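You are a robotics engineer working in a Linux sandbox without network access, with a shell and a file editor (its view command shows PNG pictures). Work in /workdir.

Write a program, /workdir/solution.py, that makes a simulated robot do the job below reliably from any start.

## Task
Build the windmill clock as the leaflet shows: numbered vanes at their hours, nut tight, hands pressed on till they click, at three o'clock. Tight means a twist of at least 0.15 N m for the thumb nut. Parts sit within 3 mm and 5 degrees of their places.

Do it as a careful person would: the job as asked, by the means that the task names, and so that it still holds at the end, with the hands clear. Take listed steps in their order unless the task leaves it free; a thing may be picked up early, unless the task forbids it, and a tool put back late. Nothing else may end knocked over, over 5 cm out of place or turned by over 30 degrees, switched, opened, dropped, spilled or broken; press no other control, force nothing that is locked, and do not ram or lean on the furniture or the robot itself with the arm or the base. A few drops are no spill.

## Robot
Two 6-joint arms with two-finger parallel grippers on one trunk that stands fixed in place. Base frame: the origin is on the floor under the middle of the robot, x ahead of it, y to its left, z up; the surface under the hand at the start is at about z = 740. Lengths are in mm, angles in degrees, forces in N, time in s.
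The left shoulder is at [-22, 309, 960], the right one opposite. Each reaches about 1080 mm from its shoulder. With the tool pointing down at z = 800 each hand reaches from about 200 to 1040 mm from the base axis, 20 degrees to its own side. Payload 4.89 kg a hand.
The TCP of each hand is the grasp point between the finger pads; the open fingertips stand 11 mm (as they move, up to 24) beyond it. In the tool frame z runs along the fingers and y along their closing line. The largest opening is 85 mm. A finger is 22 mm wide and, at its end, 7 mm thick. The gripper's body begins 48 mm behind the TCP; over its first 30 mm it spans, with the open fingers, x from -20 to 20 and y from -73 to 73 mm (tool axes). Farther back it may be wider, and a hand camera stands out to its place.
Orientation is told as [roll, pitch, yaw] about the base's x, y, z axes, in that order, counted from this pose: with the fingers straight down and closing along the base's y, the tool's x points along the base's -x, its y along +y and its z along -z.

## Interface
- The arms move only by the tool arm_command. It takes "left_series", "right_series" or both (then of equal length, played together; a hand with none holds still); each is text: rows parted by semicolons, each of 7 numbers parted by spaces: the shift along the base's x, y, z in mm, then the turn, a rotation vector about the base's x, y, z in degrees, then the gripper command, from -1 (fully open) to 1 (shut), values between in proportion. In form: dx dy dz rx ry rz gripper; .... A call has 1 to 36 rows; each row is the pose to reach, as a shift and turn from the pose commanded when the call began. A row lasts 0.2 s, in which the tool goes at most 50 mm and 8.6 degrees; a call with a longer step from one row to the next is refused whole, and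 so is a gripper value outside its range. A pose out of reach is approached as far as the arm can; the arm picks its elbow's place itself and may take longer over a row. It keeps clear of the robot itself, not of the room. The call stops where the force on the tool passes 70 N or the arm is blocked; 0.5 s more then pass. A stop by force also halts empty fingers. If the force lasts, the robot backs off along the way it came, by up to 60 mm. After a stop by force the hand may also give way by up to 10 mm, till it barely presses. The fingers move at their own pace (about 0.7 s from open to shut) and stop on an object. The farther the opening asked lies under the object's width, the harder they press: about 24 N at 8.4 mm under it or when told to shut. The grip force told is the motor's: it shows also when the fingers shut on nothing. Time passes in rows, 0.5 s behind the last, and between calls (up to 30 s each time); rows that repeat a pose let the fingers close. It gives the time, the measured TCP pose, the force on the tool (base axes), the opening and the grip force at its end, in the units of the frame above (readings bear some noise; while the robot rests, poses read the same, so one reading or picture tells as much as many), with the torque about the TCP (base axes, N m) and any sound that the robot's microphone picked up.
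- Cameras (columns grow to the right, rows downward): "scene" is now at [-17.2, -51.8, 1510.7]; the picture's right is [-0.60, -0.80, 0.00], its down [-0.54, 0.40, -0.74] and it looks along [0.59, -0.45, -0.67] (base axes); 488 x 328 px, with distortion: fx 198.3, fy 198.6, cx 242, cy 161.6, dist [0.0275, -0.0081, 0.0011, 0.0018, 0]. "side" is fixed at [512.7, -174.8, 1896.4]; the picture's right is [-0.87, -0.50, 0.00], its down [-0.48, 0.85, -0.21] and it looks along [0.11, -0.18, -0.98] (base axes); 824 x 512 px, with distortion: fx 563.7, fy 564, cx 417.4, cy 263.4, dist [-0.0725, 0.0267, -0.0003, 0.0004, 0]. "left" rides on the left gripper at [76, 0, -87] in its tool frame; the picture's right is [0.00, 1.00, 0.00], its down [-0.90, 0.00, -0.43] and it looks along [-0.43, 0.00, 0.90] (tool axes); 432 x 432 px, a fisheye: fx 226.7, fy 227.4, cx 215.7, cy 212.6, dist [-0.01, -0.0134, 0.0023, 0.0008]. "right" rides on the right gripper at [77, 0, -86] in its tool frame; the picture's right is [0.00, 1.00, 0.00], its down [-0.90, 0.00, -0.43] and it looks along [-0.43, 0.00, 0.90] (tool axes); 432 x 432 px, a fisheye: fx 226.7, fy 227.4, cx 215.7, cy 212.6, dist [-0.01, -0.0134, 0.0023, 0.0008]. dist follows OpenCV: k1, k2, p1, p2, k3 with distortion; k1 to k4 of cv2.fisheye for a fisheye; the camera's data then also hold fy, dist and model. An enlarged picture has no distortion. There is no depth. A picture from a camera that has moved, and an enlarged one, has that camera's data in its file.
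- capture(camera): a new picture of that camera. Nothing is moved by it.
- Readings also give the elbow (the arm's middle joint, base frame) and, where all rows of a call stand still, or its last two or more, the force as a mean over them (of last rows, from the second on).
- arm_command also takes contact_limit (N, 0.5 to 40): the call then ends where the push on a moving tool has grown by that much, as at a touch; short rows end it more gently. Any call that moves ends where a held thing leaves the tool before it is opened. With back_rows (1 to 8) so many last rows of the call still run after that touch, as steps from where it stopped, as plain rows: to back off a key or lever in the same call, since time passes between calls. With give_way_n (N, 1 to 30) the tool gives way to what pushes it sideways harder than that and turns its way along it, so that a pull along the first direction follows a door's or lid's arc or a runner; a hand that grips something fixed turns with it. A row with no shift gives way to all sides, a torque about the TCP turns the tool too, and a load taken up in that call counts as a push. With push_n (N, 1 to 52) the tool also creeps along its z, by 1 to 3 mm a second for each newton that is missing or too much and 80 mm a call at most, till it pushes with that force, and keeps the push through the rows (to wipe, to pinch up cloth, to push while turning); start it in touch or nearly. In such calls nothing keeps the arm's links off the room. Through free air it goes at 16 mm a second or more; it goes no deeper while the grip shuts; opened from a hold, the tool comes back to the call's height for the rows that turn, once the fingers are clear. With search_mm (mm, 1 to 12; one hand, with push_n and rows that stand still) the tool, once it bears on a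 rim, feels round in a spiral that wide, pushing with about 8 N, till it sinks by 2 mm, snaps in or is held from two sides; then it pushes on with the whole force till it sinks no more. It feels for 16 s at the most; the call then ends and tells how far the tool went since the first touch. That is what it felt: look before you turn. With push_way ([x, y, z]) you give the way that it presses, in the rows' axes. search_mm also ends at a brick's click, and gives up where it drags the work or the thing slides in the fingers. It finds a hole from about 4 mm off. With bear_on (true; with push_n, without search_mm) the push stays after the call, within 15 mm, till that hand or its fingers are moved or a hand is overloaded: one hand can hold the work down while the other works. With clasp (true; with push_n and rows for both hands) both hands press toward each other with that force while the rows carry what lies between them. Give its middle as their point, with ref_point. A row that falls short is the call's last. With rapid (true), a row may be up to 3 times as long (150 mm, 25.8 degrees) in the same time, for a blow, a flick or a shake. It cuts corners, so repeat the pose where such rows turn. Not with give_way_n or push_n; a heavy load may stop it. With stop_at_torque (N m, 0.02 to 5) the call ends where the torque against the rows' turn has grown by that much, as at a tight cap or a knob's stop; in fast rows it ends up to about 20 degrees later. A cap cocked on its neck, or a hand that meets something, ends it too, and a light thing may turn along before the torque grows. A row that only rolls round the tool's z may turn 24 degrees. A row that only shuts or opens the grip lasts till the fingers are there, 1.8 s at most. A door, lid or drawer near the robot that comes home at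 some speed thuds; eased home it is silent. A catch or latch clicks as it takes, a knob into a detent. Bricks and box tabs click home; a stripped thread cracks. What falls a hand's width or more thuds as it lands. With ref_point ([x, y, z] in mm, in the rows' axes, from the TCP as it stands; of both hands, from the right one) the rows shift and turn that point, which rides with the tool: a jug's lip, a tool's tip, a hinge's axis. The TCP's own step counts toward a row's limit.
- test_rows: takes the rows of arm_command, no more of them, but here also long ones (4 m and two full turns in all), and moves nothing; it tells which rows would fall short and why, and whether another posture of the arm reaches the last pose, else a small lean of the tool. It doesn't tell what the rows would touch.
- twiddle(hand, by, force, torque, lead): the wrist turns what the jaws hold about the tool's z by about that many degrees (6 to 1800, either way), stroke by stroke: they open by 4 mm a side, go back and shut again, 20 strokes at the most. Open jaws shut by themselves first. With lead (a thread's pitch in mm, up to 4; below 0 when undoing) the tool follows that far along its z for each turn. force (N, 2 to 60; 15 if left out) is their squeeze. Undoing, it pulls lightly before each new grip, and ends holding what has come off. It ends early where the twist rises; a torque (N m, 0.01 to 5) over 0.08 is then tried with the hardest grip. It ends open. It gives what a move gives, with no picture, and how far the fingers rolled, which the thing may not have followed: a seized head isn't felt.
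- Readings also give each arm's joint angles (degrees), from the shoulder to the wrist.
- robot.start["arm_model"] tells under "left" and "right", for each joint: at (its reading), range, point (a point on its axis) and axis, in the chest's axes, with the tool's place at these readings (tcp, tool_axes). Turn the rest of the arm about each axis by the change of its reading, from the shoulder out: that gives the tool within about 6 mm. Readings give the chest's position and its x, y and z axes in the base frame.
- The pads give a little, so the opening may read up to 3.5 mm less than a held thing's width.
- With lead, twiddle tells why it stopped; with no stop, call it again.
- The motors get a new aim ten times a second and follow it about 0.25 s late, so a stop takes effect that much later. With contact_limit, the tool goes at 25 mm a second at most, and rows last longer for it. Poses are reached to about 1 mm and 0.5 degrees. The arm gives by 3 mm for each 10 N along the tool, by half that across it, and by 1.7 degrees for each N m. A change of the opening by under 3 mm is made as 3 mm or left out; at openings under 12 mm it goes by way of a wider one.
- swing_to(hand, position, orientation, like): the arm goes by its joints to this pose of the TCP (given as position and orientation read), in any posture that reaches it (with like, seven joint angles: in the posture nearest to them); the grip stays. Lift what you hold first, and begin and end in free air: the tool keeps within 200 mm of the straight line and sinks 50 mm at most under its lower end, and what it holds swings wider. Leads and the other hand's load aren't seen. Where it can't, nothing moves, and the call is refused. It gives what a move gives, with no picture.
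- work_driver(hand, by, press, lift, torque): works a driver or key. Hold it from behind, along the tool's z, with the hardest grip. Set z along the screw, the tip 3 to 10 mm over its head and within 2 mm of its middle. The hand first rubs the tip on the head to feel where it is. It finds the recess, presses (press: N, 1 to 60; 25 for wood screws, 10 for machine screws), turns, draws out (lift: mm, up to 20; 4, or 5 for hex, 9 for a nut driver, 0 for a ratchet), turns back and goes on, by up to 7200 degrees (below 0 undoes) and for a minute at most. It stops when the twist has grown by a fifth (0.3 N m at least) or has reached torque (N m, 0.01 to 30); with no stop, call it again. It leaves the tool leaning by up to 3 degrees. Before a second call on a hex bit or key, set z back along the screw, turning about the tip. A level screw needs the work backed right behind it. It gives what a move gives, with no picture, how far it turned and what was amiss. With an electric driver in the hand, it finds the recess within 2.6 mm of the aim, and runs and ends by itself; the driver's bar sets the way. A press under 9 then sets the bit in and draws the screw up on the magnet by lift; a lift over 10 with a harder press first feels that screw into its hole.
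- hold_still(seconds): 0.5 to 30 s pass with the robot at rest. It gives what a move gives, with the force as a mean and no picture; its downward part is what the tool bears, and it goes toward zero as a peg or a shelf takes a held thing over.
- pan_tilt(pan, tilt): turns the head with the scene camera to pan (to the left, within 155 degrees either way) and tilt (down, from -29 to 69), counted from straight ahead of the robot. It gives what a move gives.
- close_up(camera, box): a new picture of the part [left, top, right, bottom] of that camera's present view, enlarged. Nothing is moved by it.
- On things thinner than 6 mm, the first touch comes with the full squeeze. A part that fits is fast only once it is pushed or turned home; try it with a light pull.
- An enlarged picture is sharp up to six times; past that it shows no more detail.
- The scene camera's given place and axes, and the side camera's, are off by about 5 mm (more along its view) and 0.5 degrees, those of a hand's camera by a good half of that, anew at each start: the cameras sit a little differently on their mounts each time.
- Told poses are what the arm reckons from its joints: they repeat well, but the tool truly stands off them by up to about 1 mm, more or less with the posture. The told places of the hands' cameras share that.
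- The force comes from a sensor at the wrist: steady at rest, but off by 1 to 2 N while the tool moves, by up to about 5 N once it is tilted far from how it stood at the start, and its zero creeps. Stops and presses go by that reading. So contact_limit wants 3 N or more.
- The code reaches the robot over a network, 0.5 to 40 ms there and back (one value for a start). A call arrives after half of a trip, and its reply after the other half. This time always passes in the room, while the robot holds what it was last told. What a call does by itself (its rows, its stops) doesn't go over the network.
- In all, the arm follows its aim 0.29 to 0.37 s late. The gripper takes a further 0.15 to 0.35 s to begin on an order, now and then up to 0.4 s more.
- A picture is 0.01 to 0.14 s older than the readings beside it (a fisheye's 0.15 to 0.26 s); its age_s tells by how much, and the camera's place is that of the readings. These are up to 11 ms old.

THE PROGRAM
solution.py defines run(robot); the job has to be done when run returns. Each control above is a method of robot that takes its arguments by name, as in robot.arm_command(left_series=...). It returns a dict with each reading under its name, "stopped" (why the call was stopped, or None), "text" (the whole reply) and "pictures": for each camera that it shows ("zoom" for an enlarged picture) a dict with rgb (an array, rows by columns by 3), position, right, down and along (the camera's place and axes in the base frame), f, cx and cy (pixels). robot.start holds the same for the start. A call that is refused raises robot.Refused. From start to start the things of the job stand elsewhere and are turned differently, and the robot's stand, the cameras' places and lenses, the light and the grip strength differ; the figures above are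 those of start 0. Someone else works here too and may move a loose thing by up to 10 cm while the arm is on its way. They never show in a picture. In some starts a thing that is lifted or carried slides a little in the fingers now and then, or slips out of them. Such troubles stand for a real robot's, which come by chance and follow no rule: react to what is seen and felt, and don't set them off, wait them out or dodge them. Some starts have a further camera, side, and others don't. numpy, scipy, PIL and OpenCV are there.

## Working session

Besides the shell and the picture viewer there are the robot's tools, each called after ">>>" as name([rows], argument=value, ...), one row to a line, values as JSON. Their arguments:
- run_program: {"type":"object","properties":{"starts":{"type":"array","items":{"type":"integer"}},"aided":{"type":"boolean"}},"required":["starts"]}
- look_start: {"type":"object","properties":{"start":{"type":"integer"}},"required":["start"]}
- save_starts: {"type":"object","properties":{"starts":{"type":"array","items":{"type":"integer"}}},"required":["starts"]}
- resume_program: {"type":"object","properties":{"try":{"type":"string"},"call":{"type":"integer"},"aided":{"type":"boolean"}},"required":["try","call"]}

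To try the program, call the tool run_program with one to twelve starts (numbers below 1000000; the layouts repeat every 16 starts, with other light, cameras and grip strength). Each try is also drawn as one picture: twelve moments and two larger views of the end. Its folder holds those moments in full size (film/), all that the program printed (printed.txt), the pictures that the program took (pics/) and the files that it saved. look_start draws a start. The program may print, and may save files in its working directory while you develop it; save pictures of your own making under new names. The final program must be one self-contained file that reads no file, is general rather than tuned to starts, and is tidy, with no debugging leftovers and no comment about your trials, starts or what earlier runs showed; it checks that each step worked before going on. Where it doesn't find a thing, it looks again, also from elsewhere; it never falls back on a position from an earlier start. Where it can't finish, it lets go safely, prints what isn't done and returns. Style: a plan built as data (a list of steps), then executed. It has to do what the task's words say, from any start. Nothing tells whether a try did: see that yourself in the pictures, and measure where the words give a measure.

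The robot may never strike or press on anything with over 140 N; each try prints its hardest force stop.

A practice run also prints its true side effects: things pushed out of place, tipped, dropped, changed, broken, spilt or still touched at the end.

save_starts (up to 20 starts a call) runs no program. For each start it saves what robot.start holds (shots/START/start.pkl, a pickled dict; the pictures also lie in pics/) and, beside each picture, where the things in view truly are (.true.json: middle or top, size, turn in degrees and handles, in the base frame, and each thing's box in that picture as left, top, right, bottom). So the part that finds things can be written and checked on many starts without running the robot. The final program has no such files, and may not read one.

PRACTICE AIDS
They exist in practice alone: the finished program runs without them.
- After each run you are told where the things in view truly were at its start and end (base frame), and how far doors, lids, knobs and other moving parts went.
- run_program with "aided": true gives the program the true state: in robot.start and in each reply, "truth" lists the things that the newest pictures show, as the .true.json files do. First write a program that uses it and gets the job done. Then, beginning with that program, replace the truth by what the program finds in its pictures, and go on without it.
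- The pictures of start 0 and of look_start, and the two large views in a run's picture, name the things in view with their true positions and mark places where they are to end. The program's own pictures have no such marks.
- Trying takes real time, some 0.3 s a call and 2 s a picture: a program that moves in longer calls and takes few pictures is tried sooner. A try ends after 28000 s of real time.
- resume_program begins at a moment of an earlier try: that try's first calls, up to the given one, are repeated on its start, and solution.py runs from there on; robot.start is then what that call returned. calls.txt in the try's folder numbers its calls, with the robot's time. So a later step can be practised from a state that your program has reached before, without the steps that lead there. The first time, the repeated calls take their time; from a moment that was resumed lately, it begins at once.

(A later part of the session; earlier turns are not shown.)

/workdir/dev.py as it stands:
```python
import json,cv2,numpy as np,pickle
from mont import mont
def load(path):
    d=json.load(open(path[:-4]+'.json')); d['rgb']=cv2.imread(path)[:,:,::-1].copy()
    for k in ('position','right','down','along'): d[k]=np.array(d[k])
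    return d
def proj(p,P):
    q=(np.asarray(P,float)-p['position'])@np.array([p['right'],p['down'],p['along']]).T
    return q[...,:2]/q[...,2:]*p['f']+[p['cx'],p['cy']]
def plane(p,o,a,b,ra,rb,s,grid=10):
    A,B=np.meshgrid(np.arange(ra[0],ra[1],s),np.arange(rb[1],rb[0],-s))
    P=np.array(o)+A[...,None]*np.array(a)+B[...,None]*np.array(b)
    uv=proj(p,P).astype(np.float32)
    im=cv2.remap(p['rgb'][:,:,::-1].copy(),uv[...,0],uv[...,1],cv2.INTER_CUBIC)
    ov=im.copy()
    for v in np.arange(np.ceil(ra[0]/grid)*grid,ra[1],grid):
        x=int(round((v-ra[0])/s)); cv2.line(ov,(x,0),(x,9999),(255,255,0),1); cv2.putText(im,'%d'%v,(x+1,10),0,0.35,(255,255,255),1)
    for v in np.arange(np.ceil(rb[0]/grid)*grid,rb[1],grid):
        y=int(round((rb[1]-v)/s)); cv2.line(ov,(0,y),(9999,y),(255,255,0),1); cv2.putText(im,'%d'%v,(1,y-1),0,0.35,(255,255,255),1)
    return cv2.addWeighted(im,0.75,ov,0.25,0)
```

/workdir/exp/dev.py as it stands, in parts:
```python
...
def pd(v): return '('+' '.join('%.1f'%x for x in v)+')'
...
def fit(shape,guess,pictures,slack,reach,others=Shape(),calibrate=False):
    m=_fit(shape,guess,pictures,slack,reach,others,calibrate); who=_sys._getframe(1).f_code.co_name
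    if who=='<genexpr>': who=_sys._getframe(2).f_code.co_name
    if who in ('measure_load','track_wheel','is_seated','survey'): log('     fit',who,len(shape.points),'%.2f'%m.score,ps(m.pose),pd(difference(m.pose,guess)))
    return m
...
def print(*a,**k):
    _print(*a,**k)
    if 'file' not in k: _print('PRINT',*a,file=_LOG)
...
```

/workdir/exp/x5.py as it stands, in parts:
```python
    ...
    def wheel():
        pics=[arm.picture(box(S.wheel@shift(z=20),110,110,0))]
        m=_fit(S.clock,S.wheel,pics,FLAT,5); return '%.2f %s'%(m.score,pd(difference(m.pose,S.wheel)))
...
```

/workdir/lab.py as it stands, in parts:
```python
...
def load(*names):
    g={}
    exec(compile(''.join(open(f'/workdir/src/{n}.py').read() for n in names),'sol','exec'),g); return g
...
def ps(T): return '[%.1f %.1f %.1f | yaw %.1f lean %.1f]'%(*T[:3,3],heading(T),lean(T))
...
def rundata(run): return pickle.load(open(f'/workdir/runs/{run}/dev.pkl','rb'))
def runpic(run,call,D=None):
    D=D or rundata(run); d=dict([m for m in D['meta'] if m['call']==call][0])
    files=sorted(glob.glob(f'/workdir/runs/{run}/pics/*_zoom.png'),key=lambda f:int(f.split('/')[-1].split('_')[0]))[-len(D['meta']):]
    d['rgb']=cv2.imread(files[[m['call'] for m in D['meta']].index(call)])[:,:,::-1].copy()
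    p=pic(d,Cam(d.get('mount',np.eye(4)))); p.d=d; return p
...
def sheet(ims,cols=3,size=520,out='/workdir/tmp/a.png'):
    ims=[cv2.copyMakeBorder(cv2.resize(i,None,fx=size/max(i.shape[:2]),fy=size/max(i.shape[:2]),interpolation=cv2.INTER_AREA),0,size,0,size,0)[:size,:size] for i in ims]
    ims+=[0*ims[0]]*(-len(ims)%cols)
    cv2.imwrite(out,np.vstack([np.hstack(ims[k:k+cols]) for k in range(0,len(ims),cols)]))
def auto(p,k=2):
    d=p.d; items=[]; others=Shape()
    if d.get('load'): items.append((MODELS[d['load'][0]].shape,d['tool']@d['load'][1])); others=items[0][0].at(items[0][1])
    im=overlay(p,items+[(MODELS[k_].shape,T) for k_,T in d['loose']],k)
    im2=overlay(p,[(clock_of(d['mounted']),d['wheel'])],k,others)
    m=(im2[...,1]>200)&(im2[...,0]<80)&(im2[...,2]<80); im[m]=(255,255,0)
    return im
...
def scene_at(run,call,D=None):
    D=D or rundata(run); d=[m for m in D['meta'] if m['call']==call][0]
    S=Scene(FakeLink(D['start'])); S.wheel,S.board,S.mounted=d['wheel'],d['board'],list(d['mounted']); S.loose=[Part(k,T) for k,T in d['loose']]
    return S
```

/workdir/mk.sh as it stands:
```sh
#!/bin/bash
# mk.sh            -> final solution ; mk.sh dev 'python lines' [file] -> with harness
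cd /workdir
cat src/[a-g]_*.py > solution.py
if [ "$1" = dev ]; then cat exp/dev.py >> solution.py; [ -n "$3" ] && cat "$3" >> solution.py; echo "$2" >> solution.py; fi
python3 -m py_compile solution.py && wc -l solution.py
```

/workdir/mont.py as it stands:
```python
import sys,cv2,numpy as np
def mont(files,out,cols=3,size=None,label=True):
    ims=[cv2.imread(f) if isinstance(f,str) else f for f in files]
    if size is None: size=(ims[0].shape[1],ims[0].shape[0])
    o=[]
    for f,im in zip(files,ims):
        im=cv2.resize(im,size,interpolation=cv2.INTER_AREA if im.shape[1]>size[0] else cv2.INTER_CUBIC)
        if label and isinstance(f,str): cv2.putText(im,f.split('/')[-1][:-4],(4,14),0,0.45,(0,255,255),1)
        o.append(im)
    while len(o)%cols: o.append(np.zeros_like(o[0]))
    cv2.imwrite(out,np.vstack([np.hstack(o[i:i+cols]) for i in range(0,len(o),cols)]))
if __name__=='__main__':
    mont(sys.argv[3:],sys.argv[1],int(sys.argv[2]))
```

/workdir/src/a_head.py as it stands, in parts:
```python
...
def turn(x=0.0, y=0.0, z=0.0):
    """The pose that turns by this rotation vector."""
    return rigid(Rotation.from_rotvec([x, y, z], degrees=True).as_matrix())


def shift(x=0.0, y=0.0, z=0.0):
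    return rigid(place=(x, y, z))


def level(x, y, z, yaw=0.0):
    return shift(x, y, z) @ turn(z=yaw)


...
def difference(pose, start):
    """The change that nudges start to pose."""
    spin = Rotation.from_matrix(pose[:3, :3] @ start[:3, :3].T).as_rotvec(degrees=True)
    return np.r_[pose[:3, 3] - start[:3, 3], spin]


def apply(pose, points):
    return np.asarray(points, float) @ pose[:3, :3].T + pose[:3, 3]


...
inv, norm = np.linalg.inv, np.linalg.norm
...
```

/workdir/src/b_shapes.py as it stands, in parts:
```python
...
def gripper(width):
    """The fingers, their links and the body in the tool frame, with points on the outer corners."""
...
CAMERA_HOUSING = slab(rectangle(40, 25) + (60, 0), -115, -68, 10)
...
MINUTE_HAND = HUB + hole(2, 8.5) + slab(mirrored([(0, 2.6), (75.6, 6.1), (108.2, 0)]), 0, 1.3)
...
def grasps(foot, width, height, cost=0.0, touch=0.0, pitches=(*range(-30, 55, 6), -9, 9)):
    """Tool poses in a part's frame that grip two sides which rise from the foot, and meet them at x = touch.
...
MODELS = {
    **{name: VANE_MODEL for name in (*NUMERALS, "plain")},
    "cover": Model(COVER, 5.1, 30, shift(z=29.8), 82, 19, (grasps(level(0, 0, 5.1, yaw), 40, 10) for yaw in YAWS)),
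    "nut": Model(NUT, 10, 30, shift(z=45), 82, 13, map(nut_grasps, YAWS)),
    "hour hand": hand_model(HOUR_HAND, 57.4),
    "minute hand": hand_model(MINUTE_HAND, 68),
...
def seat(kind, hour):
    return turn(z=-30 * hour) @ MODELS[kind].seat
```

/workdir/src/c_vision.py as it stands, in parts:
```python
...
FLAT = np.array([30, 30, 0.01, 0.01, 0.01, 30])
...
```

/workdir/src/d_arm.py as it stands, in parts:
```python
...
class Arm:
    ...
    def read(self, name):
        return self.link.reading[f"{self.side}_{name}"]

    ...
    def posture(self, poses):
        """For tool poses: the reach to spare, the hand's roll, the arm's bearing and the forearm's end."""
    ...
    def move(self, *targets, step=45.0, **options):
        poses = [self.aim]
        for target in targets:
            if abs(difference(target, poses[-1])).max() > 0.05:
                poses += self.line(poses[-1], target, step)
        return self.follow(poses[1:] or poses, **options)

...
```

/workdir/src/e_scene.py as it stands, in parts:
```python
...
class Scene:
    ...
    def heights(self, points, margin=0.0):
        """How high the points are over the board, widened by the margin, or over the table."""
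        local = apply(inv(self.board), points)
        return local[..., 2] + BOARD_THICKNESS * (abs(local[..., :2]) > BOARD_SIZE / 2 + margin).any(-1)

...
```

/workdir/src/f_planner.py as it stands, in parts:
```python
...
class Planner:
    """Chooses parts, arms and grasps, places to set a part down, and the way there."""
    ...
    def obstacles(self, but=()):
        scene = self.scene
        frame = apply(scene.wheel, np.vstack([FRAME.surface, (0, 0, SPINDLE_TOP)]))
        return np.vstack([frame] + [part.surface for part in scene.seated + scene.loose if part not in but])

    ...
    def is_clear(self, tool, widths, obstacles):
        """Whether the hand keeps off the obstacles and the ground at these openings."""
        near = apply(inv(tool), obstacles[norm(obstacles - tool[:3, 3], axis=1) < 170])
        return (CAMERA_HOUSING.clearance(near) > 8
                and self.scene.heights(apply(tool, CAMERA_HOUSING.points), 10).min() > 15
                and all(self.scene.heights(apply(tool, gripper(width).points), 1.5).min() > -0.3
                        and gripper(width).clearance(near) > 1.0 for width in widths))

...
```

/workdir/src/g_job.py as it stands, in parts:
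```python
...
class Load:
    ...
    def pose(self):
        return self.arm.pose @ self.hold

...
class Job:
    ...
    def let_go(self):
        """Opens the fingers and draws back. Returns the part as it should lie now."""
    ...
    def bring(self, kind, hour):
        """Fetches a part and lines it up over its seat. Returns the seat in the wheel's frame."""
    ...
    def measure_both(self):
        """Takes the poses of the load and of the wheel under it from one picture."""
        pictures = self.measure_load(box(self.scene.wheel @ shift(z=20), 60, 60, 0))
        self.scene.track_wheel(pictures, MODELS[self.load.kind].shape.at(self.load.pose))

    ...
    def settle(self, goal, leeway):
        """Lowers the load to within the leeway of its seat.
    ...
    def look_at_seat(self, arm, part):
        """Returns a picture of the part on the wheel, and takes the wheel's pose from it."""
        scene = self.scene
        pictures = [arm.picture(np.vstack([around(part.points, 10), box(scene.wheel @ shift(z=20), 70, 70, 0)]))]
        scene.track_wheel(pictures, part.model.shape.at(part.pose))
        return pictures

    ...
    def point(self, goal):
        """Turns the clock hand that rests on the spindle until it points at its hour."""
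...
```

View /workdir/tmp/a.png

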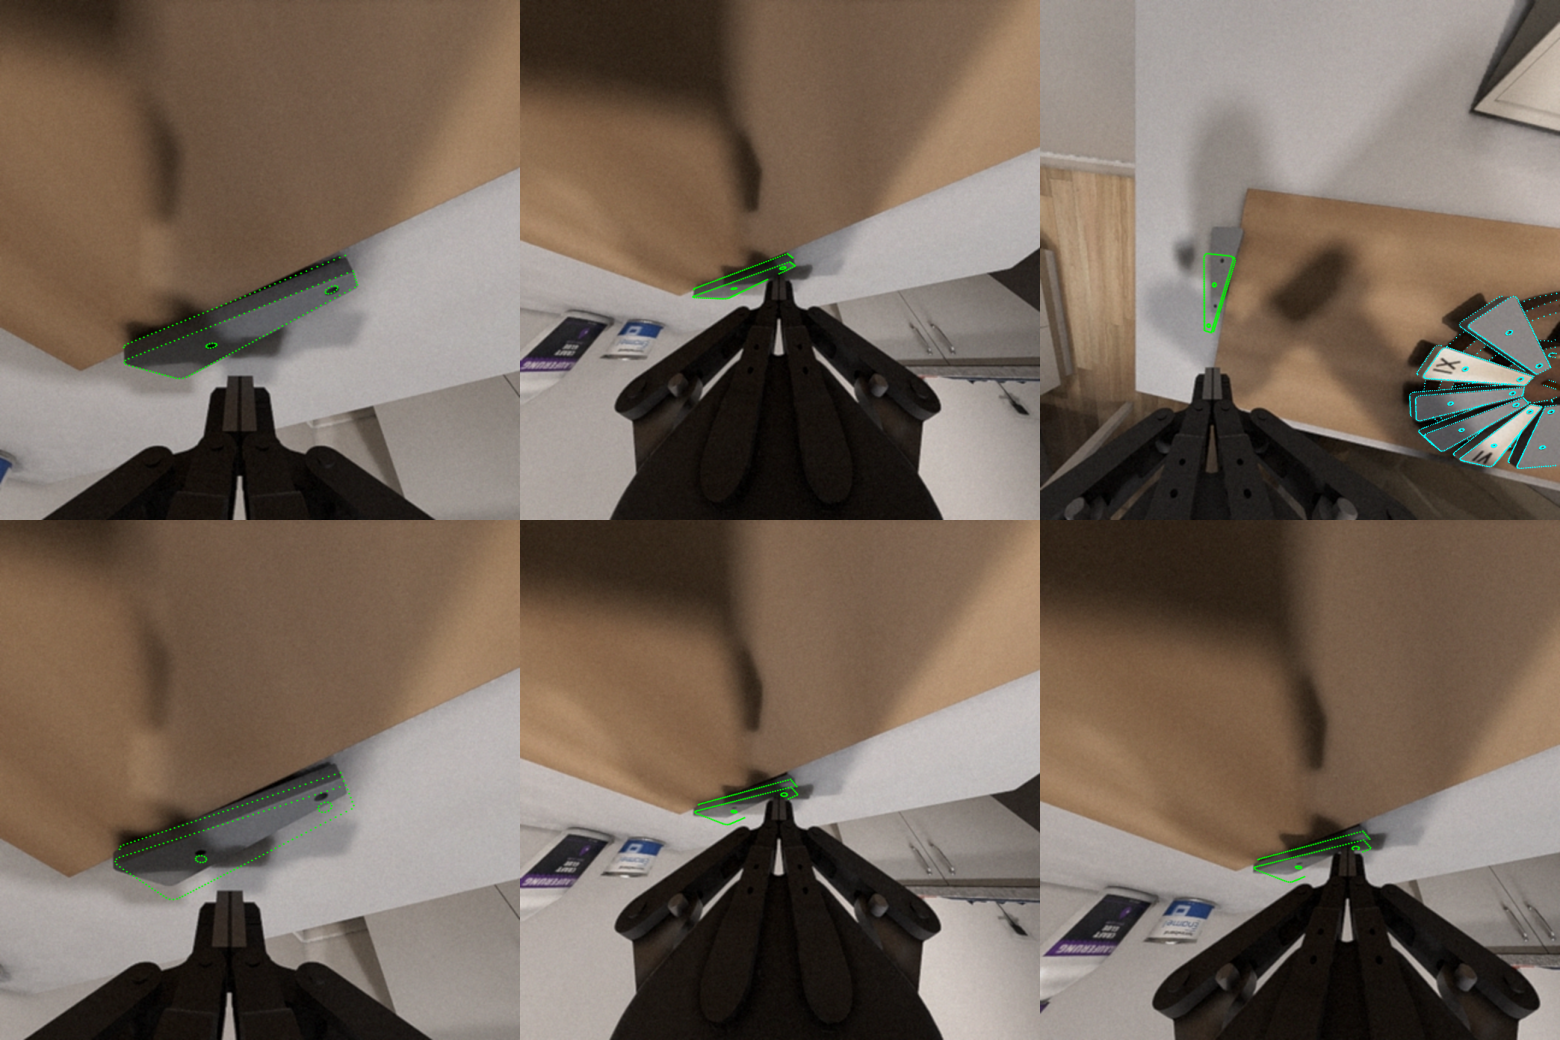

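```bash
cd /workdir && cat > tmp/q1.py <<'E'
from lab import *
R='039_start112'; D=rundata(R)
S=scene_at(R,201,D); P=Planner(S)
part=[p for p in S.loose if p.kind=='plain'][0]; print(ps(part.pose), ps(inv(S.board)@part.pose))
print(np.round(part.pose[:3,:3],3)); print('min height',S.heights(part.points).min())
arm=S.arms[0]; obst=P.obstacles(but=[part])
for x in (-39,-21,-3,15,33):
  for yaw in (0,180):
    for pitch in (-60,-54,-48,-42,42,48,54,60,66):
        for g in grasps(level(x,0,0,yaw),32.3+0.3*x,8.8,0,11*np.sign(pitch),(pitch,)):
            T=part.pose@g.tool
            if (T[:3,2]@part.pose[:3,0])<0: continue
            po=arm.posture(T); 
            fore=abs(apply(inv(S.board),po.forearm)[1])+53-450
            corners=(inv(S.board)@T@S.HAND_CORNERS)
            h=min(S.heights(apply(T,gripper(w).points),1.5).min() for w in (g.width,g.opening))
            if h>-1.5 and po.spare>0 and S.heights(apply(T,CAMERA_HOUSING.points),10).min()>15:
                print(x,yaw,pitch,'cost',round(g.cost-0.3*abs(pitch)),'spare %.0f roll %.0f fore %.0f beside %.0f h %.1f'%(po.spare,po.roll,fore,abs(corners[1]).max()-450,h),P.is_clear(T,(g.width,g.opening),obst))
E
python3 < tmp/q1.py
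```

```text
[1025.0 -177.8 745.9 | yaw -44.5 lean 17.7] [66.5 464.8 -4.0 | yaw 0.7 lean 17.7]
[[ 0.713  0.677  0.181]
 [-0.7    0.671  0.244]
 [ 0.044 -0.301  0.953]]
min height 0.20842377640803988
```

```bash
cd /workdir && sed -i 's/if h>-1.5 and po.spare>0 and S.heights(apply(T,CAMERA_HOUSING.points),10).min()>15:/if h>-3 and po.spare>-10 and x<0:/' tmp/q1.py && python3 < tmp/q1.py | head -80
```

```text
[1025.0 -177.8 745.9 | yaw -44.5 lean 17.7] [66.5 464.8 -4.0 | yaw 0.7 lean 17.7]
[[ 0.713  0.677  0.181]
 [-0.7    0.671  0.244]
 [ 0.044 -0.301  0.953]]
min height 0.20842377640803988
-39 0 -54 cost 31 spare -9 roll -47 fore -38 beside 122 h -0.3 False
-39 180 42 cost 37 spare 1 roll 126 fore -57 beside 108 h -3.0 False
-39 180 48 cost 37 spare 3 roll 129 fore -55 beside 107 h -3.0 False
-39 180 54 cost 37 spare -8 roll 132 fore -52 beside 105 h -3.0 False
-39 180 54 cost 31 spare -9 roll 133 fore -38 beside 122 h -0.1 True
-21 0 -54 cost 37 spare -9 roll -47 fore -53 beside 105 h -2.8 False
-21 0 -48 cost 37 spare -3 roll -50 fore -56 beside 107 h -2.8 False
-21 0 -42 cost 37 spare -6 roll -52 fore -58 beside 108 h -2.8 False
-21 180 42 cost 37 spare -6 roll 128 fore -58 beside 108 h -2.9 False
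-21 180 48 cost 37 spare -3 roll 130 fore -56 beside 107 h -2.7 False
-21 180 54 cost 37 spare -9 roll 133 fore -53 beside 105 h -2.7 False
-3 0 -48 cost 37 spare -10 roll -49 fore -57 beside 107 h -2.5 False
-3 180 48 cost 37 spare -10 roll 131 fore -57 beside 107 h -2.6 False
```

```bash
cd /workdir && cat > tmp/q2.py <<'E'
from lab import *
R='039_start112'; D=rundata(R)
S=scene_at(R,201,D); P=Planner(S)
part=[p for p in S.loose if p.kind=='plain'][0]
arm=S.arms[0]; obst=P.obstacles(but=[part]); print(arm.length,arm.knuckle,arm.hand_length,arm.offset,arm.base)
m=D['start']['arm_model']['right']; print(np.round(m['point']),np.round(m['axis'],2),m['range'],m['at'],m['tcp'])
for x in (-39,-21,-3,15,33):
  for yaw in (180,):
    for pitch in (42,48,54,60,66):
        for g in grasps(level(x,0,0,yaw),32.3+0.3*x,8.8,0,11*np.sign(pitch),(pitch,)):
            T=part.pose@g.tool
            po=arm.posture(T); 
            h=min(S.heights(apply(T,gripper(w).points),1.5).min() for w in (g.width,g.opening))
            if h>-1.5:
                print(x,yaw,pitch,'cost',round(g.cost-0.3*abs(pitch)),'reach %.0f knuckle z %.0f wrist z %.0f roll %.0f  h %.1f'%(arm.length-norm(po.forearm-arm.base),po.forearm[2]-740,(T@shift(z=-arm.hand_length))[2,3]-740,po.roll,h),P.is_clear(T,(g.width,g.opening),obst))
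E
python3 < tmp/q2.py
```

```text
816.9381978809022 100.0353890320383 241.99999999999997 134.02008 [  60.2 -420.2  960.3]
[[  60. -420.    0.]
 [ 192. -380.    0.]
 [ 192. -380.    0.]
 [  47. -352.  419.]
 [ 158. -721.  345.]
 [ 280. -684.  345.]
 [ 308. -780.  245.]] [[ 0.    0.    1.  ]
 [ 0.96  0.29  0.  ]
 [ 0.    0.    0.  ]
 [ 0.96  0.29  0.  ]
 [-0.96 -0.29  0.  ]
 [-0.29  0.96  0.  ]
 [ 0.    0.   -1.  ]] [[-170.0, 170.0], [-95.0, 112.0], [0.0, 0.0], [2.0, 164.0], [-66.0, 273.0], [-170.0, 170.0], [-175.0, 175.0]] [-73.25, -9.29, 0.0, 110.24, 100.95, 90.0, -73.26] [308.3, -780.0, 102.9]
-39 180 42 cost 12 reach -33 knuckle z 179 wrist z 195 roll 126  h -0.3 False
-39 180 42 cost 24 reach -34 knuckle z 181 wrist z 196 roll 126  h 1.1 True
-39 180 42 cost 31 reach -16 knuckle z 175 wrist z 200 roll 126  h -0.1 True
-39 180 48 cost 12 reach -25 knuckle z 153 wrist z 176 roll 129  h -0.3 False
-39 180 48 cost 24 reach -26 knuckle z 154 wrist z 177 roll 129  h 1.1 True
-39 180 48 cost 31 reach -11 knuckle z 148 wrist z 180 roll 129  h -0.1 True
-39 180 54 cost 12 reach -20 knuckle z 122 wrist z 155 roll 133  h -0.4 False
-39 180 54 cost 24 reach -20 knuckle z 124 wrist z 156 roll 133  h 1.1 True
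-39 180 54 cost 31 reach -9 knuckle z 118 wrist z 159 roll 133  h -0.1 True
-39 180 60 cost 12 reach -19 knuckle z 88 wrist z 133 roll 139  h -0.4 False
-39 180 60 cost 24 reach -20 knuckle z 90 wrist z 134 roll 139  h 1.1 True
-39 180 60 cost 31 reach -11 knuckle z 85 wrist z 136 roll 138  h -0.1 True
-39 180 66 cost 12 reach -25 knuckle z 50 wrist z 109 roll 147  h -0.4 False
-39 180 66 cost 24 reach -25 knuckle z 52 wrist z 110 roll 147  h 1.0 True
-39 180 66 cost 31 reach -18 knuckle z 48 wrist z 112 roll 145  h -0.0 True
-21 180 42 cost 12 reach -39 knuckle z 178 wrist z 195 roll 128  h -0.2 True
-21 180 42 cost 24 reach -40 knuckle z 180 wrist z 197 roll 127  h 1.3 True
-21 180 42 cost 31 reach -22 knuckle z 174 wrist z 200 roll 128  h 0.1 True
-21 180 48 cost 12 reach -31 knuckle z 151 wrist z 176 roll 131  h -0.2 True
-21 180 48 cost 24 reach -32 knuckle z 153 wrist z 178 roll 131  h 1.2 True
-21 180 48 cost 31 reach -17 knuckle z 147 wrist z 181 roll 130  h 0.1 True
-21 180 54 cost 12 reach -26 knuckle z 121 wrist z 156 roll 135  h -0.2 True
-21 180 54 cost 24 reach -27 knuckle z 122 wrist z 157 roll 135  h 1.2 True
-21 180 54 cost 31 reach -15 knuckle z 117 wrist z 159 roll 134  h 0.1 True
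-21 180 60 cost 12 reach -26 knuckle z 86 wrist z 133 roll 141  h -0.3 True
-21 180 60 cost 24 reach -26 knuckle z 88 wrist z 135 roll 141  h 1.2 True
-21 180 60 cost 31 reach -17 knuckle z 83 wrist z 136 roll 140  h 0.5 True
-21 180 66 cost 12 reach -32 knuckle z 48 wrist z 110 roll 149  h -0.3 True
-21 180 66 cost 24 reach -32 knuckle z 50 wrist z 111 roll 149  h 1.1 True
-21 180 66 cost 31 reach -25 knuckle z 47 wrist z 112 roll 147  h 0.6 True
-3 180 42 cost 6 reach -45 knuckle z 175 wrist z 194 roll 129  h -1.5 False
-3 180 42 cost 12 reach -46 knuckle z 177 wrist z 196 roll 129  h -0.1 True
-3 180 42 cost 24 reach -46 knuckle z 178 wrist z 197 roll 129  h 1.4 True
-3 180 42 cost 31 reach -29 knuckle z 172 wrist z 200 roll 129  h 0.7 True
-3 180 48 cost 12 reach -38 knuckle z 150 wrist z 177 roll 132  h -0.1 True
-3 180 48 cost 24 reach -38 knuckle z 151 wrist z 178 roll 132  h 1.3 True
-3 180 48 cost 31 reach -24 knuckle z 145 wrist z 181 roll 132  h 0.7 True
-3 180 54 cost 12 reach -33 knuckle z 119 wrist z 156 roll 137  h -0.1 True
-3 180 54 cost 24 reach -33 knuckle z 120 wrist z 158 roll 137  h 1.3 True
-3 180 54 cost 31 reach -22 knuckle z 115 wrist z 160 roll 136  h 0.7 True
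-3 180 60 cost 12 reach -33 knuckle z 85 wrist z 134 roll 143  h -0.2 True
-3 180 60 cost 24 reach -33 knuckle z 86 wrist z 135 roll 143  h 1.3 True
-3 180 60 cost 31 reach -24 knuckle z 81 wrist z 137 roll 141  h 0.7 True
-3 180 66 cost 12 reach -39 knuckle z 47 wrist z 110 roll 151  h -0.2 True
-3 180 66 cost 24 reach -39 knuckle z 48 wrist z 112 roll 151  h 1.2 True
-3 180 66 cost 31 reach -32 knuckle z 45 wrist z 113 roll 149  h 0.8 True
15 180 42 cost 6 reach -52 knuckle z 174 wrist z 195 roll 130  h -1.4 False
15 180 42 cost 12 reach -52 knuckle z 176 wrist z 196 roll 130  h 0.0 True
15 180 42 cost 24 reach -53 knuckle z 177 wrist z 197 roll 130  h 1.5 True
15 180 42 cost 31 reach -36 knuckle z 171 wrist z 200 roll 130  h 1.8 True
15 180 48 cost 6 reach -44 knuckle z 147 wrist z 176 roll 134  h -1.4 False
15 180 48 cost 12 reach -45 knuckle z 148 wrist z 177 roll 134  h -0.0 True
15 180 48 cost 24 reach -45 knuckle z 150 wrist z 179 roll 134  h 1.4 True
15 180 48 cost 31 reach -31 knuckle z 144 wrist z 181 roll 133  h 1.8 True
15 180 54 cost 12 reach -40 knuckle z 117 wrist z 157 roll 138  h -0.1 True
15 180 54 cost 24 reach -40 knuckle z 119 wrist z 158 roll 138  h 1.3 True
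15 180 54 cost 31 reach -29 knuckle z 113 wrist z 160 roll 137  h 1.8 True
15 180 60 cost 12 reach -40 knuckle z 83 wrist z 134 roll 145  h -0.1 True
15 180 60 cost 24 reach -40 knuckle z 84 wrist z 136 roll 145  h 1.3 True
15 180 60 cost 31 reach -31 knuckle z 80 wrist z 137 roll 143  h 1.7 True
15 180 66 cost 12 reach -46 knuckle z 45 wrist z 111 roll 153  h -0.2 True
15 180 66 cost 24 reach -46 knuckle z 47 wrist z 112 roll 153  h 1.2 True
15 180 66 cost 31 reach -39 knuckle z 44 wrist z 113 roll 150  h 1.6 True
33 180 42 cost 0 reach -59 knuckle z 173 wrist z 195 roll 132  h -1.3 False
33 180 42 cost 6 reach -59 knuckle z 173 wrist z 195 roll 132  h -1.3 False
33 180 42 cost 12 reach -60 knuckle z 174 wrist z 196 roll 132  h 0.2 True
33 180 42 cost 24 reach -60 knuckle z 176 wrist z 198 roll 132  h 1.6 True
33 180 42 cost 31 reach -43 knuckle z 169 wrist z 200 roll 132  h 2.0 True
33 180 48 cost 0 reach -51 knuckle z 145 wrist z 176 roll 135  h -1.5 False
33 180 48 cost 6 reach -51 knuckle z 145 wrist z 176 roll 135  h -1.3 False
33 180 48 cost 12 reach -52 knuckle z 147 wrist z 178 roll 135  h 0.1 True
33 180 48 cost 24 reach -52 knuckle z 148 wrist z 179 roll 135  h 1.5 True
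33 180 48 cost 31 reach -38 knuckle z 142 wrist z 181 roll 135  h 2.1 True
33 180 54 cost 6 reach -47 knuckle z 114 wrist z 156 roll 140  h -1.4 False
33 180 54 cost 12 reach -47 knuckle z 116 wrist z 157 roll 140  h 0.0 True
33 180 54 cost 24 reach -47 knuckle z 117 wrist z 159 roll 140  h 1.5 True
33 180 54 cost 31 reach -36 knuckle z 112 wrist z 160 roll 139  h 2.0 True
33 180 60 cost 6 reach -47 knuckle z 80 wrist z 134 roll 146  h -1.5 False
33 180 60 cost 12 reach -47 knuckle z 81 wrist z 135 roll 146  h -0.1 True
33 180 60 cost 24 reach -48 knuckle z 83 wrist z 136 roll 146  h 1.4 True
33 180 60 cost 31 reach -39 knuckle z 78 wrist z 137 roll 144  h 1.8 True
33 180 66 cost 12 reach -54 knuckle z 44 wrist z 111 roll 155  h -0.1 True
33 180 66 cost 24 reach -54 knuckle z 45 wrist z 113 roll 155  h 1.3 True
33 180 66 cost 37 reach -40 knuckle z 39 wrist z 113 roll 149  h -1.5 False
33 180 66 cost 31 reach -47 knuckle z 42 wrist z 113 roll 152  h 1.7 True
```

```bash
cd /workdir && cat > tmp/q3.py <<'E'
from lab import *
R='039_start117'; D=rundata(R)
ims=[auto(runpic(R,c,D)) for c in (446,449,465,483)]
p=runpic(R,483,D); W=p.d['wheel']
m=fit(MINUTE_HAND,W@seat('minute hand',12),[p],FLAT,3); print(m.score,difference(m.pose,W@seat('minute hand',12)).round(2))
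p=runpic(R,465,D); m=fit(MINUTE_HAND,W@seat('minute hand',12),[p],FLAT,3); print(m.score,difference(m.pose,W@seat('minute hand',12)).round(2))
sheet(ims,2,760)
for R in sorted(glob.glob('runs/039*')+glob.glob('runs/036*')+glob.glob('runs/035*')):
    R=R[5:]; D=rundata(R); L=[m for m in D['meta'] if m['tag'].startswith('confirms') and ('minute hand',12) in m['mounted']]
    if not L: continue
    out=[]
    for k,h,mm in (('hour hand',3,L[13]),('minute hand',12,L[14])):
        p=runpic(R,mm['call'],D); W=p.d['wheel']; m=fit(MODELS[k].shape,W@seat(k,h),[p],FLAT,3); out.append((round(m.score,2),difference(m.pose,W@seat(k,h)).round(1)[[0,1,5]].tolist()))
    print(R,out)
E
python3 < tmp/q3.py
```

```text
0.776013706041362 [ 0.36  0.18 -0.   -0.    0.    2.87]
0.5879584445501058 [-1.75 -0.01 -0.    0.   -0.    2.5 ]
035_start11 [(np.float64(0.63), [0.2, 0.0, -0.8]), (np.float64(0.77), [0.1, -0.0, 0.8])]
035_start12 [(np.float64(0.54), [-0.0, -0.0, 0.7]), (np.float64(0.71), [0.0, 0.0, -0.2])]
035_start15 [(np.float64(0.61), [0.5, 0.0, 0.3]), (np.float64(0.77), [0.5, 0.1, 0.4])]
035_start3 [(np.float64(0.55), [0.1, 0.0, -0.6]), (np.float64(0.71), [0.1, 0.1, 0.1])]
035_start4 [(np.float64(0.66), [-0.0, -0.1, 0.4]), (np.float64(0.78), [-0.0, -0.1, 0.2])]
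035_start6 [(np.float64(0.59), [0.6, 0.1, 0.3]), (np.float64(0.74), [0.7, 0.3, 0.3])]
035_start8 [(np.float64(0.57), [0.3, 0.0, 0.5]), (np.float64(0.74), [0.4, 0.1, -0.0])]
035_start9 [(np.float64(0.59), [-0.0, -0.1, 0.9]), (np.float64(0.76), [-0.0, -0.1, 1.1])]
036_start0 [(np.float64(0.57), [-0.2, -0.0, 0.3]), (np.float64(0.7), [-0.1, -0.0, 0.3])]
036_start18 [(np.float64(0.6), [-0.1, -0.0, 1.1]), (np.float64(0.77), [0.0, 0.1, 0.2])]
036_start2 [(np.float64(0.65), [0.4, -0.1, 0.8]), (np.float64(0.77), [0.4, -0.0, -0.3])]
036_start21 [(np.float64(0.66), [-0.2, -0.2, 0.9]), (np.float64(0.8), [-0.1, -0.0, 0.9])]
036_start23 [(np.float64(0.63), [0.6, -0.0, 0.0]), (np.float64(0.78), [0.7, 0.2, 0.0])]
036_start26 [(np.float64(0.61), [-0.1, -0.2, 0.5]), (np.float64(0.75), [-0.1, -0.2, 0.4])]
036_start29 [(np.float64(0.54), [-0.0, -0.1, -0.1]), (np.float64(0.7), [-0.1, -0.1, -0.0])]
036_start6 [(np.float64(0.59), [0.3, 0.0, -0.1]), (np.float64(0.76), [0.4, 0.1, -0.3])]
039_start103 [(np.float64(0.63), [0.3, 0.0, 0.9]), (np.float64(0.74), [0.3, 0.0, 0.5])]
039_start104 [(np.float64(0.55), [0.2, -0.2, 0.7]), (np.float64(0.7), [0.3, 0.1, 0.8])]
039_start106 [(np.float64(0.64), [-0.0, -0.1, 0.0]), (np.float64(0.78), [0.0, 0.0, -0.1])]
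039_start107 [(np.float64(0.62), [0.2, -0.3, 0.2]), (np.float64(0.77), [0.3, -0.1, 0.0])]
039_start108 [(np.float64(0.58), [0.2, -0.1, 0.1]), (np.float64(0.75), [0.3, 0.0, 0.1])]
039_start109 [(np.float64(0.66), [0.4, -0.1, 0.1]), (np.float64(0.8), [0.4, -0.0, 1.0])]
039_start117 [(np.float64(0.58), [0.3, -0.0, 0.6]), (np.float64(0.78), [0.4, 0.2, 2.9])]
039_start17 [(np.float64(0.61), [0.0, -0.1, -0.6]), (np.float64(0.74), [0.0, 0.0, -0.2])]
039_start30 [(np.float64(0.66), [0.2, 0.1, -0.0]), (np.float64(0.78), [0.2, 0.1, 0.0])]
```

View /workdir/tmp/a.png

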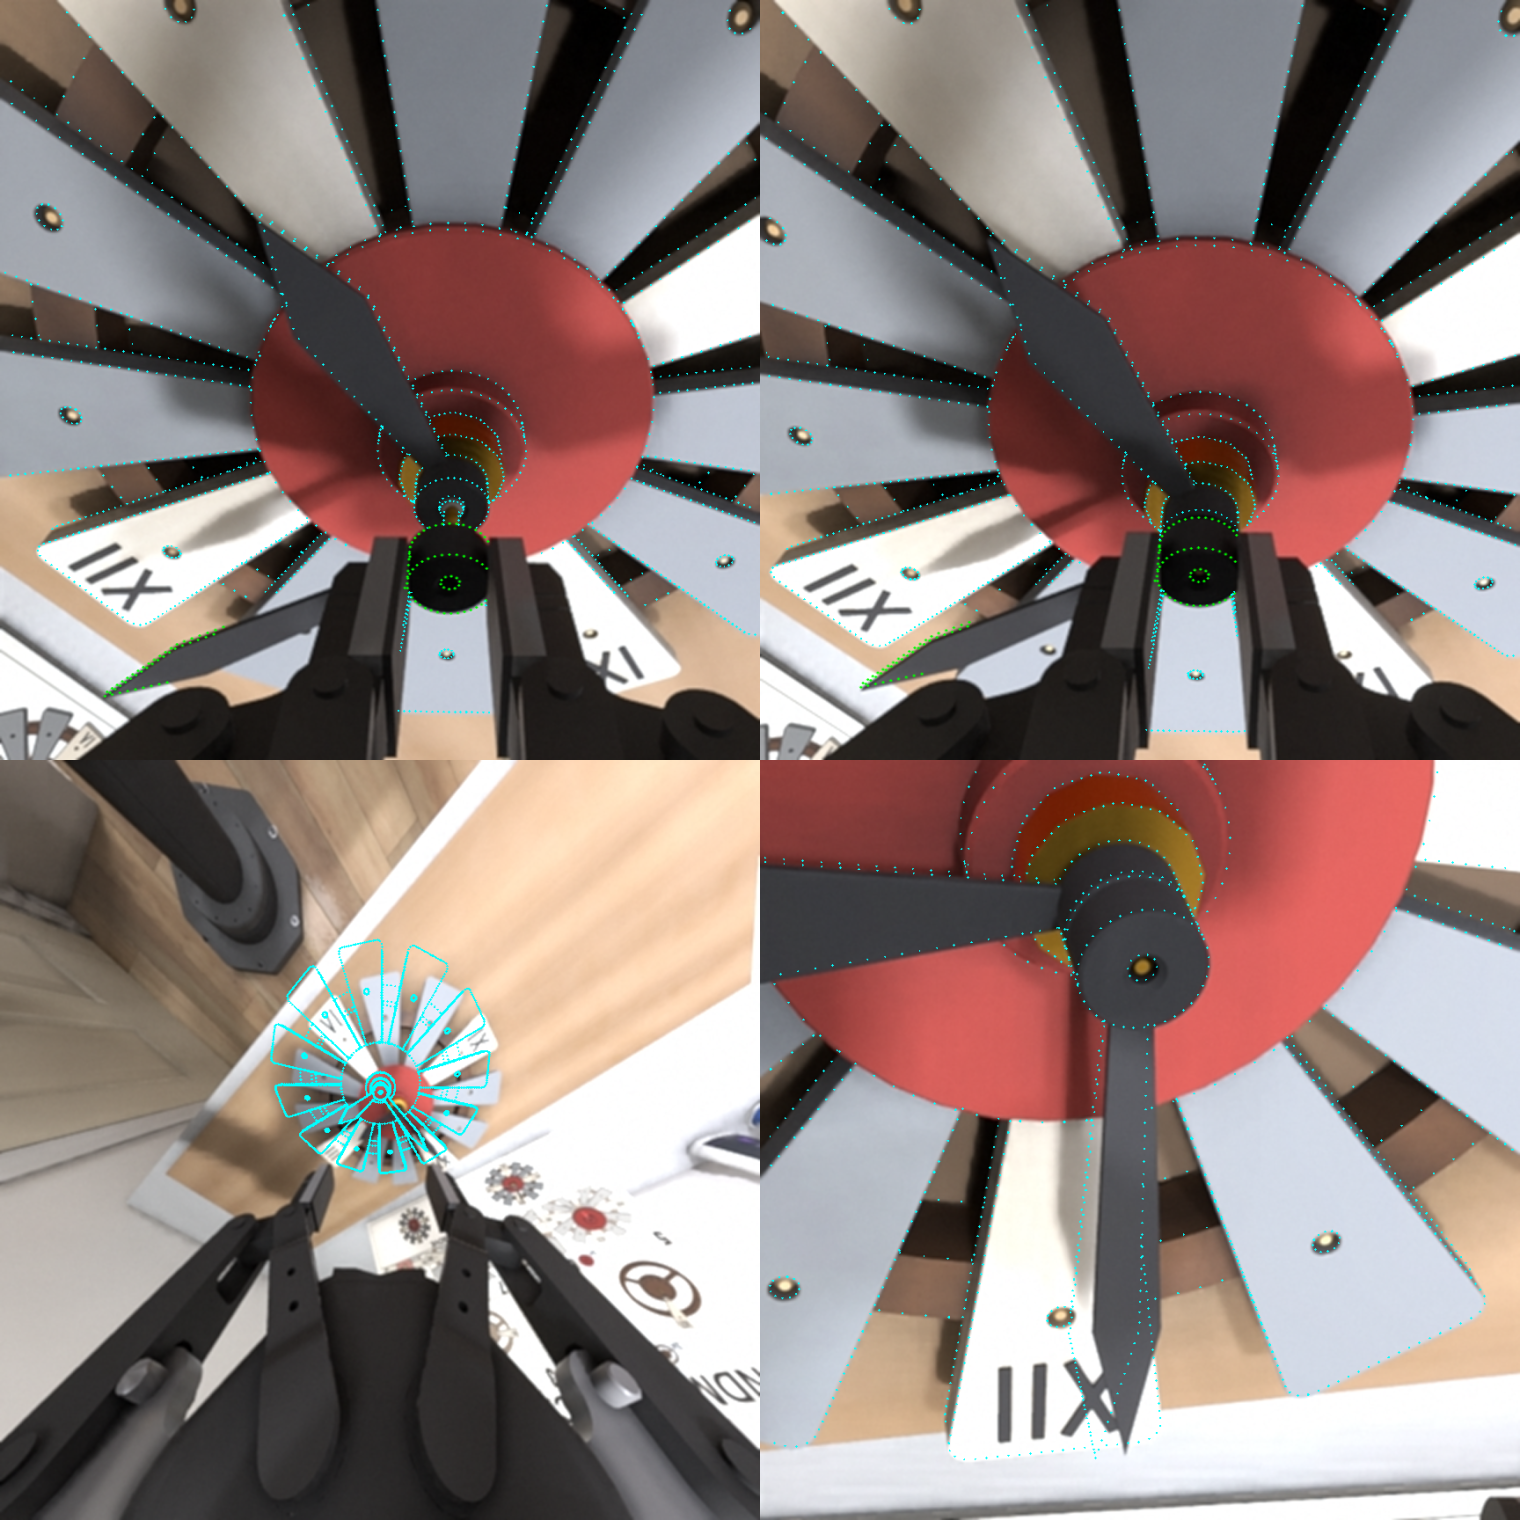

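```bash
cd /workdir && cat > exp/turnhand.py <<'E'

def EXPERIMENT(job):
    S=job.scene; kind,hour='minute hand',12
    goal=job.bring(kind,hour); arm=job.load.arm; job.link.heard=''
    job.settle(goal,3.0); job.point(goal)
    start=arm.aim
    def show(tag):
        job.measure_both(); print(tag,pd(difference(job.load.pose,S.wheel@goal)),'wheel',ps(S.wheel),arm.read('torque'))
    for depth in range(2,24,2):
        if not job.link.clicked:
            arm.move(shift(z=-depth)@start); show('depth %d %s'%(depth,job.link.heard.strip()))
    arm.move(shift(z=arm.pose[2,3]-start[2,3])@start); show('eased')
    for k in range(3):
        hub=job.load.pose[:3,3]
        arm.move(shift(*hub)@turn(z=-1.5)@shift(*-hub)@arm.aim); show('turned')
    part=job.let_go()
    pics=job.look_at_seat(arm,part); m=fit(MINUTE_HAND,part.pose,pics,FLAT,4); print('after',pd(difference(m.pose,S.wheel@goal)),ps(S.wheel))
E
./mk.sh dev 'RESUME=("039_start117",433)' exp/turnhand.py
```

```text
1878 solution.py
```

>>> resume_program(try="039_start117", call=433)

```text
start 117: the program ran to its end; ended at 743 s after 44 calls; force stops 0; side effects: none; picture: runs/041_start117/film.png
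truly, at the start (base frame, mm): plain vane middle [750.0, -180.0, 753.0], turned -90.0 degrees; plain vane middle [750.0, 250.0, 753.0], turned -90.0 degrees; number three vane middle [910.0, 316.0, 754.0], turned 90.0 degrees; plain vane middle [750.0, -312.0, 753.0], turned -90.0 degrees; plain vane middle [750.0, 316.0, 753.0], turned 90.0 degrees; number six vane middle [750.0, -246.0, 754.0], turned 90.0 degrees; plain vane middle [689.0, 483.0, 754.0], turned -6.0 degrees; plain vane middle [910.0, 250.0, 753.0], turned -90.0 degrees; number nine vane middle [750.0, 382.0, 754.0], turned -90.0 degrees; plain vane middle [910.0, 382.0, 753.0], turned -90.0 degrees; plain vane middle [910.0, 448.0, 753.0], turned 90.0 degrees; hub cover middle [920.0, -215.0, 757.0], turned -90.0 degrees; thumb nut middle [726.0, -386.0, 754.0], turned -176.0 degrees; hour hand middle [888.0, -315.0, 754.0], turned 0.0 degrees; minute hand middle [834.0, -452.0, 745.0], turned 108.0 degrees; clock frame middle [852.0, 35.0, 787.0], turned -90.0 degrees
truly, at the end (base frame, mm): plain vane middle [879.0, -15.0, 773.0], turned -120.0 degrees; plain vane middle [845.0, -48.0, 773.0], turned -150.0 degrees; number three vane middle [799.0, -60.0, 774.0], turned 179.0 degrees; plain vane middle [847.0, 112.0, 773.0], turned -30.0 degrees; plain vane middle [719.0, -13.0, 773.0], turned 119.0 degrees; number six vane middle [707.0, 33.0, 774.0], turned 89.0 degrees; plain vane middle [880.0, 77.0, 773.0], turned -61.0 degrees; plain vane middle [753.0, -47.0, 773.0], turned 149.0 degrees; number nine vane middle [801.0, 125.0, 774.0], turned 0.0 degrees; plain vane middle [755.0, 113.0, 773.0], turned 29.0 degrees; plain vane middle [720.0, 79.0, 773.0], turned 60.0 degrees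; hub cover middle [800.0, 32.0, 786.0], turned -65.0 degrees; thumb nut middle [800.0, 32.0, 799.0], turned 158.0 degrees; hour hand middle [800.0, 0.0, 811.0], turned -90.0 degrees; minute hand middle [849.0, 34.0, 822.0], turned -88.0 degrees; clock frame middle [817.0, 32.0, 787.0], turned -91.0 degrees
depth 2  (0.3 0.7 0.9 0.1 0.0 0.8) wheel [798.4 32.7 749.3 | yaw -0.8 lean 0.0] [-0.21, 0.06, 0.0]
depth 4  (0.4 0.8 0.8 0.2 -0.0 0.9) wheel [798.4 32.7 749.3 | yaw -0.8 lean 0.0] [-0.2, 0.1, 0.01]
depth 6  (0.4 0.9 0.7 0.2 -0.0 0.9) wheel [798.6 32.6 749.3 | yaw -0.8 lean 0.0] [-0.14, 0.14, 0.03]
depth 8 snap (0.4 1.5 -0.8 0.4 -0.1 2.0) wheel [798.7 32.6 749.3 | yaw -0.8 lean 0.0] [-0.15, 0.13, -0.08]
eased (0.3 1.5 -0.8 0.2 0.1 2.2) wheel [798.8 32.4 749.3 | yaw -0.7 lean 0.0] [-0.18, 0.0, -0.08]
turned (0.4 1.4 -0.8 0.1 0.2 1.9) wheel [798.8 32.5 749.3 | yaw -0.6 lean 0.0] [-0.23, 0.02, 0.06]
turned (0.4 1.5 -0.8 0.1 0.2 1.8) wheel [798.6 32.4 749.3 | yaw -0.7 lean 0.0] [-0.26, 0.09, 0.11]
turned (0.4 1.4 -0.8 0.2 0.2 1.8) wheel [798.4 32.2 749.3 | yaw -0.7 lean 0.0] [-0.2, 0.04, 0.14]
after (0.5 0.9 -0.8 0.2 0.2 2.3) [798.5 32.5 749.3 | yaw -0.7 lean 0.0]
reached step 19 of 22 calls 477 t 743.0 real 1322
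```

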